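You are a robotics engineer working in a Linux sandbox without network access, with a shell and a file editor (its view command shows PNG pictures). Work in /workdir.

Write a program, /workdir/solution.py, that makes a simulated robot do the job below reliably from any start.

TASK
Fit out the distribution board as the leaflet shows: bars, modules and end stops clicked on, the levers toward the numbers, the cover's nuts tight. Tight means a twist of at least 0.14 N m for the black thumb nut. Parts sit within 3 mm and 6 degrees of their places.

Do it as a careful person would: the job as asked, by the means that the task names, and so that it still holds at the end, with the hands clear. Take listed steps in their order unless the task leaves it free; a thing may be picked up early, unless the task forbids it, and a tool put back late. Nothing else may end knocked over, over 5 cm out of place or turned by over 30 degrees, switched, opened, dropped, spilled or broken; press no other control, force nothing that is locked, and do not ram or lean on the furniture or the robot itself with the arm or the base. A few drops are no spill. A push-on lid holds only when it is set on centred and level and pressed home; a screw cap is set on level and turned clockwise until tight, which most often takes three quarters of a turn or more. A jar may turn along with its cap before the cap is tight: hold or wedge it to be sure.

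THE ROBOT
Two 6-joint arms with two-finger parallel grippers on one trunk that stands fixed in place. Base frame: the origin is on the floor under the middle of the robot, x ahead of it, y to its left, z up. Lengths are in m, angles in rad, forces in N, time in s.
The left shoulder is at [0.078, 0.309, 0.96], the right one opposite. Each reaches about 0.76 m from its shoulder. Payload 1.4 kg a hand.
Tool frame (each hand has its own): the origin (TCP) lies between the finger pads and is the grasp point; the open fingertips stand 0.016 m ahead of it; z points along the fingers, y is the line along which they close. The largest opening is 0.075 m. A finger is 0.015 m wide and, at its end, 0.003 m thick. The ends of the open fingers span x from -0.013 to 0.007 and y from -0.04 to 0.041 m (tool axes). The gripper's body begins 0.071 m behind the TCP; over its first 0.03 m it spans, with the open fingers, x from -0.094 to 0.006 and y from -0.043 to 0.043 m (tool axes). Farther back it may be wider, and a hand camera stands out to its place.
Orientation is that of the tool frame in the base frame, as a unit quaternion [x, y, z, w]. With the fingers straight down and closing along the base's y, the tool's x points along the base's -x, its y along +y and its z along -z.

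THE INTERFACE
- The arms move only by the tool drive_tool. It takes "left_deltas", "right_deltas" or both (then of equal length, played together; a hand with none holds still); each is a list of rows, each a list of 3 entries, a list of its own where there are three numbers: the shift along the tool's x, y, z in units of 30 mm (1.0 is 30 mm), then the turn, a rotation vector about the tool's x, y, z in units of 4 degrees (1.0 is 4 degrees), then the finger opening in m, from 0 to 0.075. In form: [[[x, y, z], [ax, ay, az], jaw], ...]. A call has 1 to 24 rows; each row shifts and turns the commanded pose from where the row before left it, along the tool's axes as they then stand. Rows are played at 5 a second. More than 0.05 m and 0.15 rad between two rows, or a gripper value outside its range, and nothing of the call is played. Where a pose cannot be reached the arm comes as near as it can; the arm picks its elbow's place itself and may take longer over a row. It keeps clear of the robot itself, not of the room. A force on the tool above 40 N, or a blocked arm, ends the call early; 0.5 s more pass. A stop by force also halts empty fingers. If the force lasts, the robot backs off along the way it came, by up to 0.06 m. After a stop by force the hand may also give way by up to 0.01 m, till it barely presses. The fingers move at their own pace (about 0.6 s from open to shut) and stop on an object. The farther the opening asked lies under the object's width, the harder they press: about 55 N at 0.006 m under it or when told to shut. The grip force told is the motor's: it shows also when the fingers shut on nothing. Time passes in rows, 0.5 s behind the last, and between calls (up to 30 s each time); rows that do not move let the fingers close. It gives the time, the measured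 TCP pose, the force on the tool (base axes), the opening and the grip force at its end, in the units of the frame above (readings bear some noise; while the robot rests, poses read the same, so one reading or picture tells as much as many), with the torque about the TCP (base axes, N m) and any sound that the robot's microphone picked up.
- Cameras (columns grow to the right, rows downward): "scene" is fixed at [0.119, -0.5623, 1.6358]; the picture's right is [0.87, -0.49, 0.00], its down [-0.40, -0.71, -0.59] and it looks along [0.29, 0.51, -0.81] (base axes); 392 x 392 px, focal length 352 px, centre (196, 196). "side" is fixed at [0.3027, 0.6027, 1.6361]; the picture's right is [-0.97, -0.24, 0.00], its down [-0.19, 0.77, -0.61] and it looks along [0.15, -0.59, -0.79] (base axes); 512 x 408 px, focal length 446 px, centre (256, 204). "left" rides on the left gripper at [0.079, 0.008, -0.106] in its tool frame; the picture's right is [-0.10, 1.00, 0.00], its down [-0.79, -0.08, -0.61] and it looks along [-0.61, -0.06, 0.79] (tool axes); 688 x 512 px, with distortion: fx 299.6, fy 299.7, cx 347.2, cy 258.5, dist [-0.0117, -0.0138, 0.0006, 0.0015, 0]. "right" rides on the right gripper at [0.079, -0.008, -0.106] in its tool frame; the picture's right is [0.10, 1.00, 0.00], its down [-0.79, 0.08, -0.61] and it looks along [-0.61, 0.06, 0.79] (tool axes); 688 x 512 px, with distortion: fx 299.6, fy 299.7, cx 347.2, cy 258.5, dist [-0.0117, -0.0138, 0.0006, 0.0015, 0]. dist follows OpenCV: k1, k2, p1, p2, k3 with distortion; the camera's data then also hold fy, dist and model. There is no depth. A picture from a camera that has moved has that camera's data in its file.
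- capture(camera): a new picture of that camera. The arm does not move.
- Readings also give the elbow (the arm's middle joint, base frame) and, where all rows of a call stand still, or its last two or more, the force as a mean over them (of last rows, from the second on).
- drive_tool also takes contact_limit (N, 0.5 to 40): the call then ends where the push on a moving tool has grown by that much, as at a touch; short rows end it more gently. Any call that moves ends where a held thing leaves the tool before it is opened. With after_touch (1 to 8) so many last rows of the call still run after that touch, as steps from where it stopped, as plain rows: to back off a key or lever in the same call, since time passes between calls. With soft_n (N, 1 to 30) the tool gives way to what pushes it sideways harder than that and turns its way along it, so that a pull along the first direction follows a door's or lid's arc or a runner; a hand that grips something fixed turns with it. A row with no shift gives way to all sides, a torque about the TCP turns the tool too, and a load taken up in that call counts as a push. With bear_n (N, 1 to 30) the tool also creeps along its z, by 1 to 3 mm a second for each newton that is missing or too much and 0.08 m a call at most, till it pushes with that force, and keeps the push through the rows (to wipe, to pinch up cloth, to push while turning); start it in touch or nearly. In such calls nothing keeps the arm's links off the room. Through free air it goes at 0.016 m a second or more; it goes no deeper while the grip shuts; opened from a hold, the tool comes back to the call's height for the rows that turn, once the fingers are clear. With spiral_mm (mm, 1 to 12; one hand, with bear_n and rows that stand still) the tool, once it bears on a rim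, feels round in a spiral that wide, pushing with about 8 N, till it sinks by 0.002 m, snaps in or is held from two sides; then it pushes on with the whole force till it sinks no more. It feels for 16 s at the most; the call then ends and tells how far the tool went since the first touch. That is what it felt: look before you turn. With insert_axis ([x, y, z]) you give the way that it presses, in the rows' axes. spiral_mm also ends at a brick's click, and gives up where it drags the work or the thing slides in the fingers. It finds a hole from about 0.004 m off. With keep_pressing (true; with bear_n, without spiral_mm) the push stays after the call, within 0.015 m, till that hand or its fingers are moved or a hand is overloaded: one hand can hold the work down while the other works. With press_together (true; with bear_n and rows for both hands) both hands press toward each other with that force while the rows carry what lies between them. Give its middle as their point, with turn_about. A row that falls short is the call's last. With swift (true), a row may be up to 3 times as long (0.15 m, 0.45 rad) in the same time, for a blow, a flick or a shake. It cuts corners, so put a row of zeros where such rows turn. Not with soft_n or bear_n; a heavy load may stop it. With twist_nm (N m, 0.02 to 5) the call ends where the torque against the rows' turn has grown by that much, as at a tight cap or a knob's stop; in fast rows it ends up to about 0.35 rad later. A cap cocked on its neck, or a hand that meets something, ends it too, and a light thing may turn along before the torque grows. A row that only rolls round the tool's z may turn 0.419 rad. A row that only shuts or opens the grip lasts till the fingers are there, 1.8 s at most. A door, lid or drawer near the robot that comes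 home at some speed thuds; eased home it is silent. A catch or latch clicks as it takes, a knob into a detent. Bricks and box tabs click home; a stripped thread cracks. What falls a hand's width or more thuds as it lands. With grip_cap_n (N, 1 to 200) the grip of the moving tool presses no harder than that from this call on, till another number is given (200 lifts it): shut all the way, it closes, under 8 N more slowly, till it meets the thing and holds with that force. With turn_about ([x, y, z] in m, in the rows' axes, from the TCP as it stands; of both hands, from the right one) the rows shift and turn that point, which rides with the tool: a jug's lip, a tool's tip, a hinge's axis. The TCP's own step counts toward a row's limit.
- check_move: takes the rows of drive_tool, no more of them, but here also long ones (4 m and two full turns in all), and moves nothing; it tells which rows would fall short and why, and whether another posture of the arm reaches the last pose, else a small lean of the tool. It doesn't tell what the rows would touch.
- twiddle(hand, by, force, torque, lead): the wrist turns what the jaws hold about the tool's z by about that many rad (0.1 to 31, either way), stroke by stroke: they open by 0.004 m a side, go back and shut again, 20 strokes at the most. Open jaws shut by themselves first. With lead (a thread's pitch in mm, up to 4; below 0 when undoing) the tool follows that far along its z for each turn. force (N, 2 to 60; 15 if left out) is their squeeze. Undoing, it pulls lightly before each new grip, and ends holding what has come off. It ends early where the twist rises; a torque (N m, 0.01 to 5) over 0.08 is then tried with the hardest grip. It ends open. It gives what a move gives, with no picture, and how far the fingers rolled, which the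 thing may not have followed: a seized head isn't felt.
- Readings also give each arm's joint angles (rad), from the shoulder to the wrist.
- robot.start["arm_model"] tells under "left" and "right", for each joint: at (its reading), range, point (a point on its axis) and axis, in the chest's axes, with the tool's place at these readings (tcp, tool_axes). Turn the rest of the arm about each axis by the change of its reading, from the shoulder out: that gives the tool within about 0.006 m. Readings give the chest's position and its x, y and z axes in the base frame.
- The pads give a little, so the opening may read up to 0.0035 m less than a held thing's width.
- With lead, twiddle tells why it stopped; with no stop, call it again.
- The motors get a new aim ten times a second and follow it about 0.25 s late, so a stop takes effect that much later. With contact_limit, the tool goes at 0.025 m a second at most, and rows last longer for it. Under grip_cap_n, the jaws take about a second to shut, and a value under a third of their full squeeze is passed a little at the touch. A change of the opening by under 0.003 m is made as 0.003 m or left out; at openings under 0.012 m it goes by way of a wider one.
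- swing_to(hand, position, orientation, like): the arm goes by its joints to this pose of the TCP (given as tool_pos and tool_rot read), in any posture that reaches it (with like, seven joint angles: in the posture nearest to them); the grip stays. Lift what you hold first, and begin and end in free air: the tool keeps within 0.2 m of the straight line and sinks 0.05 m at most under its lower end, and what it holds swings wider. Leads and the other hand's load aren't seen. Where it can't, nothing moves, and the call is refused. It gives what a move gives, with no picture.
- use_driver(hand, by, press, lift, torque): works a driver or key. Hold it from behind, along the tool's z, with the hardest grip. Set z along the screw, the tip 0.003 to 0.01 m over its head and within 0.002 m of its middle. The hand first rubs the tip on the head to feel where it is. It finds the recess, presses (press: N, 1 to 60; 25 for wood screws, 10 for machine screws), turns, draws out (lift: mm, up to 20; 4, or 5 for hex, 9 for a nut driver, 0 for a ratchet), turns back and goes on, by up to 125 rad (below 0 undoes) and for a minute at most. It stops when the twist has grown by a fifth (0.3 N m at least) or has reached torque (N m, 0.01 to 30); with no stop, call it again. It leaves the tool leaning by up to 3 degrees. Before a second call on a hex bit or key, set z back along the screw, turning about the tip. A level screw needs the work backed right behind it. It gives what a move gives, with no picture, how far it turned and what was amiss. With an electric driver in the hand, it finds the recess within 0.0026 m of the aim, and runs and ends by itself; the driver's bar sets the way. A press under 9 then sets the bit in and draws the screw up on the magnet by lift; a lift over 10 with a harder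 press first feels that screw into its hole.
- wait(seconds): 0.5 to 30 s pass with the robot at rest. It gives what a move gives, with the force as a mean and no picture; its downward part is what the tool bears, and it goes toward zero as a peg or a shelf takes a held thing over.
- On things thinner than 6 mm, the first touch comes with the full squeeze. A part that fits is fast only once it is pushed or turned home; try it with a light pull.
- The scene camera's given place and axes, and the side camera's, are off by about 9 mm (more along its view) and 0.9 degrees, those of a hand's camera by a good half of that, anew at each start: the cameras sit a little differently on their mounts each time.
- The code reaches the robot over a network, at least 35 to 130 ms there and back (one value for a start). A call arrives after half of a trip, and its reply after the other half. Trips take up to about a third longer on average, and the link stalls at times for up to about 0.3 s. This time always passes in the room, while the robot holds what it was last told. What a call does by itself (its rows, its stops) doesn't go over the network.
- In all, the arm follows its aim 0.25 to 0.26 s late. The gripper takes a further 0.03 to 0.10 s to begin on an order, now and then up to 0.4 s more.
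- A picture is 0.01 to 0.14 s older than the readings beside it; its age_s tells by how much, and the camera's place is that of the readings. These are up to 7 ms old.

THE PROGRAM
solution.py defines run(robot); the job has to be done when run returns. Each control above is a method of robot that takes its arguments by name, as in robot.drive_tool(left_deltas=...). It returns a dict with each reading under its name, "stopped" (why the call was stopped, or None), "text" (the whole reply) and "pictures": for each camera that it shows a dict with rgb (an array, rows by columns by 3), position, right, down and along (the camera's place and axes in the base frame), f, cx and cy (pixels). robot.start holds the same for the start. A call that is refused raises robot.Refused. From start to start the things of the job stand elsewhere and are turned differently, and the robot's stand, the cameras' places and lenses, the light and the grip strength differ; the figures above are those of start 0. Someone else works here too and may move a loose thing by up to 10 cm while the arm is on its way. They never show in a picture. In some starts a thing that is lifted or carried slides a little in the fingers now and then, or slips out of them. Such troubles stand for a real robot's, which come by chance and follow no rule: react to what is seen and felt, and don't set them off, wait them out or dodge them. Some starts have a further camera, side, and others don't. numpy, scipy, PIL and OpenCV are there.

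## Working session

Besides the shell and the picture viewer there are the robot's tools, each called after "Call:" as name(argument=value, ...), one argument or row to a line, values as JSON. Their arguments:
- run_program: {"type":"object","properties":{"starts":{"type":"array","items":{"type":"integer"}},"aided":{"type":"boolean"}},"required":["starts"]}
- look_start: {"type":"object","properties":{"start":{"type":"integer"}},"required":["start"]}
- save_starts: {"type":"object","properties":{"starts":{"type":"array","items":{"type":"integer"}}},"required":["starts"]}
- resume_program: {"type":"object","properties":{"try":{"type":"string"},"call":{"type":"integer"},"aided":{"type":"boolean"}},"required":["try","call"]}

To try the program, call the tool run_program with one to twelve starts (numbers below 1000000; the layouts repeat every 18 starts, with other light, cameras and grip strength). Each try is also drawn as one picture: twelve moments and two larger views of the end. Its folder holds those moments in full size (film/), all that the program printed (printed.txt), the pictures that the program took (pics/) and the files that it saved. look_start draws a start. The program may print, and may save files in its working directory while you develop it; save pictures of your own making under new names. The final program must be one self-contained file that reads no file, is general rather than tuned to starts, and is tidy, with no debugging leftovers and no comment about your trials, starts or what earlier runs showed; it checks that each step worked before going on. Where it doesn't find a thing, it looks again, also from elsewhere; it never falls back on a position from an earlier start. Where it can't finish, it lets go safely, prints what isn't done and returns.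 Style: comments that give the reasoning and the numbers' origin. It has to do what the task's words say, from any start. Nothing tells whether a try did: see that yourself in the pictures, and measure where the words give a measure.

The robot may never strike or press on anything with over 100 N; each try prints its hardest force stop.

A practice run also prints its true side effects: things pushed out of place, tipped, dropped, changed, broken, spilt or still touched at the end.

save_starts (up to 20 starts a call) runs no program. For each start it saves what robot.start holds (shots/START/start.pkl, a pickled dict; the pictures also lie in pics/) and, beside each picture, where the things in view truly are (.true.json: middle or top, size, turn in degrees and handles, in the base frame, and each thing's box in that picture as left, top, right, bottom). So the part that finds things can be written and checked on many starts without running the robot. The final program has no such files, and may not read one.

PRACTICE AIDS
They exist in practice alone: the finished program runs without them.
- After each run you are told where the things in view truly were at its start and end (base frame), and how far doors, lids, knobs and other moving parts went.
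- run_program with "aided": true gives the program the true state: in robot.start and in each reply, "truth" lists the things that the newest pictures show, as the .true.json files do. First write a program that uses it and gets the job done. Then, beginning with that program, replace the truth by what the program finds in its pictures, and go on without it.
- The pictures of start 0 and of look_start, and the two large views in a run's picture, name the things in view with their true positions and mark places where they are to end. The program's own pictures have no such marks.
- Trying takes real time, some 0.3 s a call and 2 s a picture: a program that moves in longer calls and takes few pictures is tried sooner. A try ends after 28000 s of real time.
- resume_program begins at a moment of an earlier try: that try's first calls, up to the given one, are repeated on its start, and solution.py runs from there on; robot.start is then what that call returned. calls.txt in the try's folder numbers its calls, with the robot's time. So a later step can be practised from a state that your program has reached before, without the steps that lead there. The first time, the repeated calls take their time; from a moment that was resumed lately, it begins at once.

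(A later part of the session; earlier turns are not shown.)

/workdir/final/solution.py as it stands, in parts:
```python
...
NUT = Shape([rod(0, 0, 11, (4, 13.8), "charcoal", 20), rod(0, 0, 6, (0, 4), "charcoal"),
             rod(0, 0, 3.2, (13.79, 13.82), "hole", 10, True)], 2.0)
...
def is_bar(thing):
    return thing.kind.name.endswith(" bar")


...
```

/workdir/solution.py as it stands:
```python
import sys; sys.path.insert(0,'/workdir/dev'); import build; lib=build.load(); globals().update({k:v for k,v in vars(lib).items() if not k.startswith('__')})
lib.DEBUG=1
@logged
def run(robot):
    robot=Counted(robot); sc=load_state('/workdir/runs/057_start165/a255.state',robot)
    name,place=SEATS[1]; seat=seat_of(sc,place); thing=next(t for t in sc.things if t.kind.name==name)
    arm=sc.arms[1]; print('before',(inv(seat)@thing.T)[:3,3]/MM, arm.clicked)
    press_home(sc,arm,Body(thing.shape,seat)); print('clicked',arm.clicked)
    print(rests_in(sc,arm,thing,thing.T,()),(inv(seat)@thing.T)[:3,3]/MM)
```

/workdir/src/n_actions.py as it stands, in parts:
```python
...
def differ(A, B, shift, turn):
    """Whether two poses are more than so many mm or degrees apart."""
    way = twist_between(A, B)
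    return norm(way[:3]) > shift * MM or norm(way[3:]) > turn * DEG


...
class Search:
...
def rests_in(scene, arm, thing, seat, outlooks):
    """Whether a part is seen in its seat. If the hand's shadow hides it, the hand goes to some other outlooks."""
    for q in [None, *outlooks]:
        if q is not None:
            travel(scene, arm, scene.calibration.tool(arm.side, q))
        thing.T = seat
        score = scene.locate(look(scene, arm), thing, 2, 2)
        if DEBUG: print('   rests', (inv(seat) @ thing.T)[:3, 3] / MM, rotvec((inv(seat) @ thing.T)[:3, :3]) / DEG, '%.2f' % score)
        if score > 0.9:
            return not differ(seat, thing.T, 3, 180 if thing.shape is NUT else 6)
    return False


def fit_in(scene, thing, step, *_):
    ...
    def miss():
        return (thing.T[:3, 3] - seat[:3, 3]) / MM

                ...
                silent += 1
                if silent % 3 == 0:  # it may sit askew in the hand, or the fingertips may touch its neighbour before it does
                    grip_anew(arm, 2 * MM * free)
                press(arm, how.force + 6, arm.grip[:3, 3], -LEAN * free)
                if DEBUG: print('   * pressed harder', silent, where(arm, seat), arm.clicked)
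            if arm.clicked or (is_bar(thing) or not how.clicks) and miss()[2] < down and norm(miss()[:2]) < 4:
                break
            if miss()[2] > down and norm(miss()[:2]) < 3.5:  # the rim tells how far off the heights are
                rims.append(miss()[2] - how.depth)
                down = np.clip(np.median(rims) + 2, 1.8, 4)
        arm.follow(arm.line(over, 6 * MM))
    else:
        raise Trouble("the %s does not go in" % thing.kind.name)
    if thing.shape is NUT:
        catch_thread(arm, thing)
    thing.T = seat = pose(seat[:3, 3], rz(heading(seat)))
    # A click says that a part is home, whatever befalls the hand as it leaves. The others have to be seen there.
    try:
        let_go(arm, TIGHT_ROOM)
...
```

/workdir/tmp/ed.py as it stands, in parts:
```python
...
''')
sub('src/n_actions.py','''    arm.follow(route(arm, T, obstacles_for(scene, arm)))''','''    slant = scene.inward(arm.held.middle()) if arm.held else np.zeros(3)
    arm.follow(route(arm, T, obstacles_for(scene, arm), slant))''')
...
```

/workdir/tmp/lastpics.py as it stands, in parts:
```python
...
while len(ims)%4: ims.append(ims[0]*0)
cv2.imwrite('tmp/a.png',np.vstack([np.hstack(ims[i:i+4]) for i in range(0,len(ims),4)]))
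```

Call:
resume_program(
  try="057_start165",
  call=255,
)

```text
start 165: the program ran to its end; ended at 376 s after 10 calls; force stops 0; side effects: none; picture: runs/060_start165/film.png
truly, at the start (base frame, m): black cable entry middle [0.421, 0.22, 0.751], turned 25.0 degrees; black cable entry middle [0.501, -0.472, 0.751], turned 170.0 degrees; copper busbar middle [0.439, -0.119, 0.743], turned -85.0 degrees; board cover middle [0.722, -0.133, 0.771], turned -86.0 degrees; wide red main switch middle [0.749, 0.105, 0.758], turned 38.0 degrees; wide black leakage breaker middle [0.644, -0.482, 0.758], turned -76.0 degrees; yellow band breaker middle [0.626, 0.073, 0.778], turned -90.0 degrees; blue band breaker middle [0.436, 0.1, 0.778], turned -92.0 degrees; blue band breaker middle [0.623, -0.368, 0.778], turned -81.0 degrees; red band breaker middle [0.488, -0.323, 0.778], turned -99.0 degrees; green band breaker middle [0.615, 0.154, 0.778], turned -66.0 degrees; red band breaker middle [0.496, 0.05, 0.778], turned -84.0 degrees; green band breaker middle [0.456, -0.384, 0.778], turned -83.0 degrees; plain blank module middle [0.78, -0.388, 0.749], turned -127.0 degrees; grey end stop middle [0.631, 0.25, 0.745], turned 103.0 degrees; black thumb nut middle [0.556, 0.226, 0.747], turned -139.0 degrees
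truly, at the end (base frame, m): black cable entry middle [0.421, 0.22, 0.751], turned 25.0 degrees; black cable entry middle [0.501, -0.472, 0.751], turned 170.0 degrees; copper busbar middle [0.439, -0.119, 0.743], turned -85.0 degrees; board cover middle [0.722, -0.133, 0.771], turned -86.0 degrees; wide red main switch middle [0.749, 0.105, 0.758], turned 38.0 degrees; wide black leakage breaker middle [0.644, -0.482, 0.758], turned -76.0 degrees; yellow band breaker middle [0.626, 0.073, 0.778], turned -90.0 degrees; blue band breaker middle [0.436, 0.1, 0.778], turned -92.0 degrees; blue band breaker middle [0.623, -0.368, 0.778], turned -81.0 degrees; red band breaker middle [0.488, -0.323, 0.778], turned -99.0 degrees; green band breaker middle [0.615, 0.154, 0.778], turned -66.0 degrees; red band breaker middle [0.496, 0.05, 0.778], turned -84.0 degrees; green band breaker middle [0.456, -0.384, 0.778], turned -83.0 degrees; plain blank module middle [0.78, -0.388, 0.749], turned -127.0 degrees; grey end stop middle [0.631, 0.25, 0.745], turned 103.0 degrees; black thumb nut middle [0.556, 0.226, 0.747], turned -139.0 degrees
```

```bash
cd /workdir; cat $(ls -d runs/* | tail -1)/log.txt | cut -c1-150 | head -30; grep -h -A3 ' rests' runs/05[247]*/log.txt | grep -B1 -E '^PLAN (blue|green) bar pi' | grep rests | head -20
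```

```text
before [-0.214 -0.975  4.039] False
   [call 263 drive_tool] None {'heard': 'snap'}
clicked True
   anchor 0.81/450 [-0.118 -0.092  0.299] [0.004 0.049 0.005]
   [look 265 right]
   locate green bar edges 0.85/120 colours 0.87 [ 0.417 -1.102  1.164] [0.509 0.395 0.078]
   rests [ 0.339 -0.966  1.177] [0.514 0.395 0.063] 1.72
True [ 0.112 -1.975  5.191]
wall 9 cpu 1
```

```bash
cd /workdir; cp backup/solution_v1.py solution.py; grep -n -B6 -A6 "call 203 " runs/057_start165/log.txt | cut -c1-140; echo; grep -c "pop" runs/05[247]*/log.txt | tr '\n' ' '; echo; for f in runs/05[247]*/log.txt; do grep -A1 'locate [a-z]* bar' $f | grep rests | sed "s|^|${f:5:12}|"; done | cut -c1-100 | head -30
```

```text
171-   [look 196 right]
172-   settle 4 [-2.06  -0.444 -2.883] miss 2.3 room 0.30 [ 3.1  0.1 -2.6]
173-   hover off [-1.7 -0.4  5.7] turn [-0.1 -0.2 -0.8] F [ 3.1  0.1 -2.6] w 12.2 
174-   lowered off [ 2.4 -0.8  2.6] turn [ 0.1 -0.4 -0.1] F [-0.3 -0.3  2.1] w 12.2  aim [0. 0.]
175-   [call 202 drive_tool] None {'heard': 'snap'}
176-   pressed off [ 1.8 -2.2 -1.2] turn [-0.5 -0.  -0.5] F [-12.6  -1.    1.7] w 12.3  True
177:   [call 203 drive_tool] None {'heard': 'pop'}
178-   [call 204 drive_tool] None {'heard': 'snap'}
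179-===== 1 green bar
180-STATE p1 at call 204 t 278.4
181-STATE a204 at call 204 t 278.4
182-PLAN green bar piR20/22 ofR52/22 taL45/12 seL10/12 piR20/12 fiR21/12 5.6 t=278 call 204 cpu 72
183-   anchor 0.63/450 [ 0.887  0.303 -0.193] [-0.291 -0.123  0.012]

runs/052_start120/log.txt:0 runs/052_start121/log.txt:1 runs/052_start122/log.txt:0 runs/052_start123/log.txt:0 runs/052_start124/log.txt:0 runs/052_start125/log.txt:0 runs/052_start126/log.txt:0 runs/052_start127/log.txt:0 runs/052_start128/log.txt:1 runs/052_start129/log.txt:0 runs/052_start130/log.txt:0 runs/052_start131/log.txt:0 runs/054_start132/log.txt:0 runs/054_start133/log.txt:0 runs/054_start134/log.txt:0 runs/054_start135/log.txt:0 runs/054_start136/log.txt:0 runs/054_start137/log.txt:0 runs/054_start138/log.txt:0 runs/054_start139/log.txt:0 runs/054_start140/log.txt:0 runs/054_start141/log.txt:0 runs/054_start142/log.txt:1 runs/054_start143/log.txt:0 runs/057_start156/log.txt:0 runs/057_start157/log.txt:0 runs/057_start158/log.txt:0 runs/057_start159/log.txt:0 runs/057_start160/log.txt:0 runs/057_start161/log.txt:0 runs/057_start162/log.txt:0 runs/057_start163/log.txt:0 runs/057_start164/log.txt:0 runs/057_start165/log.txt:1 runs/057_start166/log.txt:0 runs/057_start167/log.txt:0 
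052_start120   rests [-0.085  0.39   2.055] [0.074 0.977 0.396] 1.51
052_start120   rests [ 0.049 -0.091  1.328] [-1.181 -1.424 -0.13 ] 1.62
052_start121   rests [-0.335 -1.526  1.474] [-0.717  0.228  0.124] 1.67
052_start121   rests [ 0.179 -1.27   3.018] [1.508 0.985 0.155] 1.68
052_start122   rests [0.51  3.019 2.845] [ 1.381  1.459 -0.375] 1.25
052_start122   rests [ 0.478 -0.624  0.447] [ 0.064 -0.69   0.14 ] 1.53
052_start123   rests [-0.24   0.737  2.751] [-1.109  1.527 -0.099] 1.29
052_start123   rests [-0.256 -1.845  1.725] [-1.738  1.458  0.51 ] 1.54
052_start124   rests [0.224 2.955 2.87 ] [1.094 1.732 0.114] 1.44
052_start124   rests [ 0.179 -0.84   3.177] [-1.533 -0.453  0.513] 1.66
052_start125   rests [-0.753  1.207 -0.112] [-0.409  1.391  0.389] 1.53
052_start125   rests [-0.8   -2.484  1.48 ] [-0.731  1.765  0.413] 1.61
052_start126   rests [-0.268 -1.052  2.957] [-1.219 -0.656  0.019] 1.70
052_start126   rests [-0.828  1.171  5.315] [-2.308 -0.614 -0.013] 1.61
052_start127   rests [ 0.093 -1.486  1.675] [-1.286  0.023 -0.005] 1.56
052_start127   rests [0.023 0.963 2.281] [ 2.515  0.192 -0.65 ] 1.54
052_start128   rests [-0.292 -1.775  1.944] [-1.448  1.436  0.378] 1.52
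052_start128   rests [ 0.246 -0.459  4.44 ] [ 2.348  1.987 -0.452] 1.55
052_start129   rests [-0.592  0.517  3.772] [ 1.59  -0.797  0.017] 1.51
052_start129   rests [ 1.403 -0.319  1.918] [ 0.259 -2.703  0.099] 1.33
052_start129   rests [0.112 0.089 3.386] [ 2.343 -1.941 -0.187] 1.47
052_start129   rests [1.47  0.38  0.318] [-0.02  -3.604  0.355] 1.53
052_start130   rests [-0.074  0.566  2.085] [-1.662  1.342  0.47 ] 1.18
052_start130   rests [0.054 0.014 3.741] [1.16  0.491 0.281] 1.63
052_start131   rests [-0.01  -0.136  4.619] [ 1.962  0.218 -0.306] 1.45
052_start131   rests [0.482 0.513 2.082] [ 0.624 -0.319 -0.113] 1.57
052_start131   rests [ 0.591 -0.626  3.392] [ 2.026  0.02  -0.292] 1.53
057_start162   rests [ 1.404 -4.639  4.045] [-0.329  0.252 -0.228] 1.68
057_start165   rests [-0.458 -2.827  3.24 ] [-0.286  0.113 -0.107] 1.63
057_start165   rests [-0.214 -0.975  4.039] [ 1.62  -0.481 -0.126] 1.64
```

```bash
cd /workdir; python - <<'E'
import glob,cv2,numpy as np
ims=[]
for d in ('058_start165','059_start129','060_start165'):
    fs=sorted(glob.glob(f'runs/{d}/pics/*_right.png'),key=lambda f:int(f.split('/')[-1].split('_')[0]))
    for f in (fs[0],fs[-1]):
        im=cv2.imread(f)[::-1,::-1].copy(); h,w=im.shape[:2]
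        im=cv2.resize(im[150:400,w//2-170:w//2+170],None,fx=1.6,fy=1.6,interpolation=cv2.INTER_CUBIC)
        cv2.putText(im,d+' '+f.split('/')[-1],(4,18),0,0.5,(0,255,255),1); ims.append(im)
cv2.imwrite('tmp/a.png',np.vstack([np.hstack(ims[i:i+2]) for i in range(0,6,2)]))
E
```

```text
(no output)
```

View /workdir/tmp/a.png

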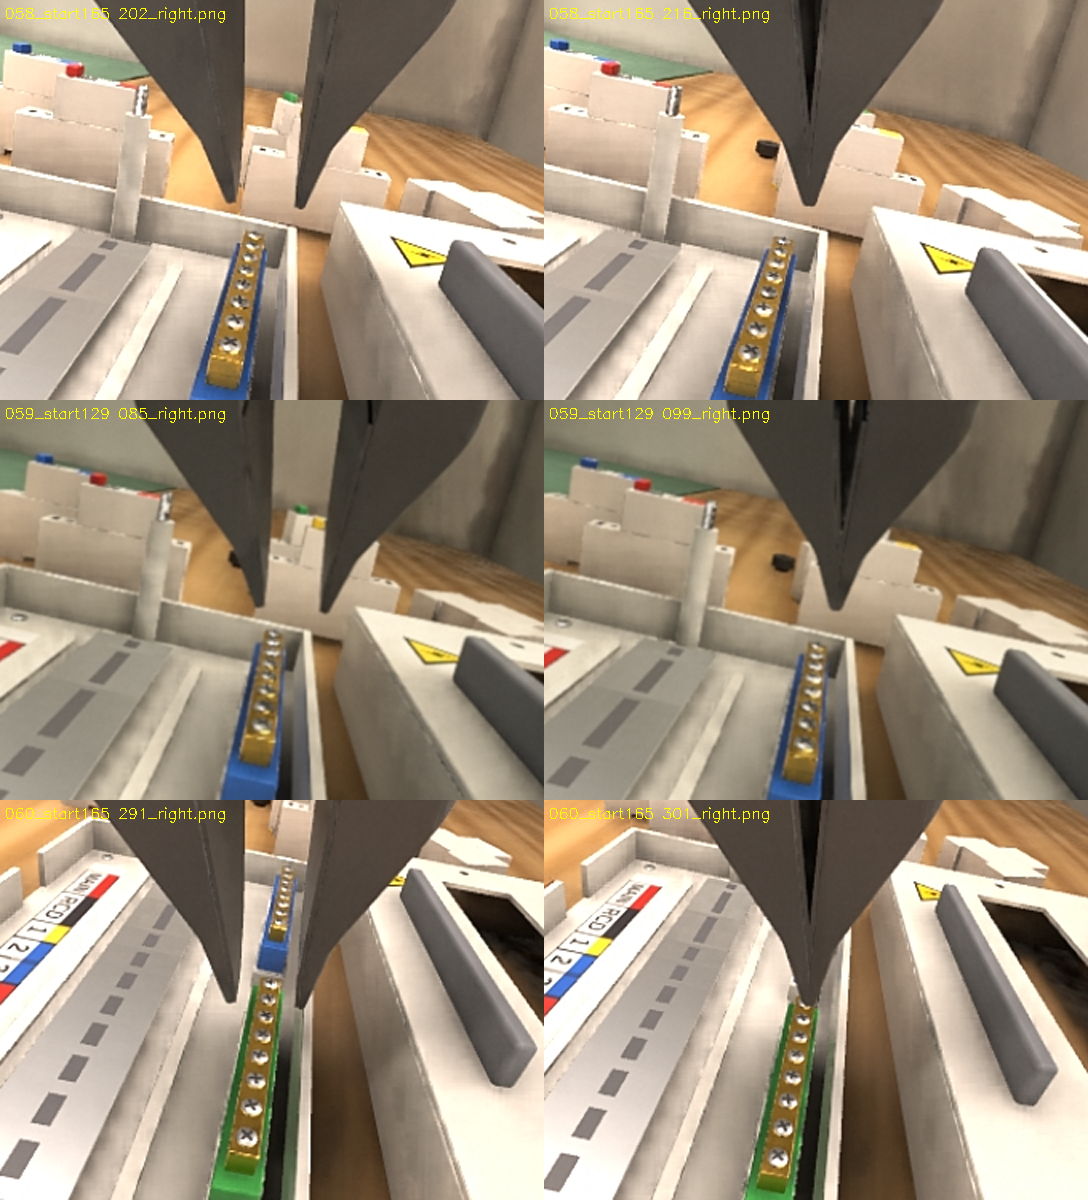

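```bash
cd /workdir; python - <<'E'
import sys; sys.path.insert(0,'tmp'); from sub import sub
sub('src/n_actions.py','''        if score > 0.9:
            return not differ(seat, thing.T, 3, 180 if thing.shape is NUT else 6)''','''        if score > 0.9:  # a bar is seen end on, which tells its distance only to some 5 mm; its click tells the rest
            return not differ(seat, thing.T, 7 if is_bar(thing) else 3, 180 if thing.shape is NUT else 6)''')
sub('src/n_actions.py','''                rims.append(miss()[2] - how.depth)
                down = np.clip(np.median(rims) + 2, 1.8, 4)''','''                rims.append(miss()[2] - how.depth)
                # A bar may stick halfway down its pegs, so only its highest stop is sure to be the rim.
                down = np.clip(max(rims) + 3 if is_bar(thing) else np.median(rims) + 2, 1.8, 4)''')
E
python dev/final.py && cp final/solution.py solution.py && python -c "import solution" && diff backup/solution_v1.py solution.py; cp solution.py backup/solution_v2.py; rm -rf backup/src_11; cp -r src backup/src_11
```

```text
lines 2795 undefined set()
unused ['RED', '_', '__len__', 'run']
unused attrs []
  local unused in candidates {'score'}
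long lines []
896a897
> COVER_WEIGHT = 2.0  # N, from how far the joints give under it
1023a1025,1028
>     def bearing(self, q):
>         """How much farther to command each joint for the load. Only the cover is heavy enough to tell."""
>         return self.push(q, COVER_WEIGHT * Z, self.grip[:3, 3]) if self.held and self.held.shape is COVER else 0.0
> 
1026c1031
<         return [self.lag.command(q, q - before) for before, q in zip([self.q] + path, path)]
---
>         return [self.lag.command(q, q - before) + self.bearing(q) for before, q in zip([self.q] + path, path)]
1034c1039
<             self.lag.learn(self.q, self.command, self.q - before, path[-1] - ([before] + path)[-2])
---
>             self.lag.learn(self.q, self.command - self.bearing(self.q), self.q - before, path[-1] - ([before] + path)[-2])
1440a1446,1450
>     def inward(self, point):
>         """The level shift that takes a point 9 cm in from the table's edges: a part that falls may bounce nearly so far."""
>         place = apply(inv(self.base.T), point)[:2]
>         return self.base.T[:3, :2] @ (np.clip(place, self.table_low + 0.09, self.table_high - 0.09) - place)
> 
1683c1693
< def route(arm, goal, obstacles, margin=0.012):
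---
> def route(arm, goal, obstacles, slant, margin=0.012):
1685c1695
<     that a thing which somebody has moved is not hit either."""
---
>     that a thing which somebody has moved is not hit either. If there is room, the way up leans by the shift `slant`."""
1702c1712,1713
<     for growth, detour, back, height in itertools.product((0.2, 0), (0, 0.15, 0.15, 0.3, 0.3, 0.45), (0, 0.04), (0.09, 0.12, 0.16, 0.21)):
---
>     for growth, detour, back, height, share in itertools.product((0.2, 0), (0, 0.15, 0.15, 0.3, 0.3, 0.45), (0, 0.04),
>                                                                  (0.09, 0.12, 0.16, 0.21), (1, 0.5, 0) if slant.any() else (0,)):
1705c1716,1717
<             over = [raised(arm, T, height - low) if (low := height_of(arm.bodies(T))) < height else T for T in ends]
---
>             over = [raised(arm, shifted(T, shift), height - low) if (low := height_of(arm.bodies(T))) < height else T
>                     for T, shift in zip(ends, (share * slant, np.zeros(3)))]
1782c1794
< MEETING = np.array([0.38, 0.0, TABLE_Z + 0.2])  # where the hands meet: high enough to clear the board with either
---
> MEETING = np.array([0.38, 0.0, TABLE_Z + 0.2])  # where the hands meet, if that is well over the table; both clear the board
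1970c1982,1983
<         targets = poses(MEETING, Rotation.random(400, random_state=0).as_matrix()) @ pose(-self.thing.shape.middle)
---
>         meeting = MEETING + self.scene.inward(MEETING)
>         targets = poses(meeting, Rotation.random(400, random_state=0).as_matrix()) @ pose(-self.thing.shape.middle)
2186c2199,2200
<     arm.follow(route(arm, T, obstacles_for(scene, arm)))
---
>     slant = scene.inward(arm.held.middle()) if arm.held else np.zeros(3)
>     arm.follow(route(arm, T, obstacles_for(scene, arm), slant))
2438,2439c2452,2453
<         if score > 0.9:
<             return not differ(seat, thing.T, 3, 180 if thing.shape is NUT else 6)
---
>         if score > 0.9:  # a bar is seen end on, which tells its distance only to some 5 mm; its click tells the rest
>             return not differ(seat, thing.T, 7 if is_bar(thing) else 3, 180 if thing.shape is NUT else 6)
2488c2502,2503
<                 down = np.clip(np.median(rims) + 2, 1.8, 4)
---
>                 # A bar may stick halfway down its pegs, so only its highest stop is sure to be the rim.
>                 down = np.clip(max(rims) + 3 if is_bar(thing) else np.median(rims) + 2, 1.8, 4)
2675c2690
<         if advance(scene, thing, seat, doubt, True, away_from).endswith("down") and thing.flat:
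---
>         if advance(scene, thing, seat, doubt, True, away_from) in ("set down", "lay down"):
```

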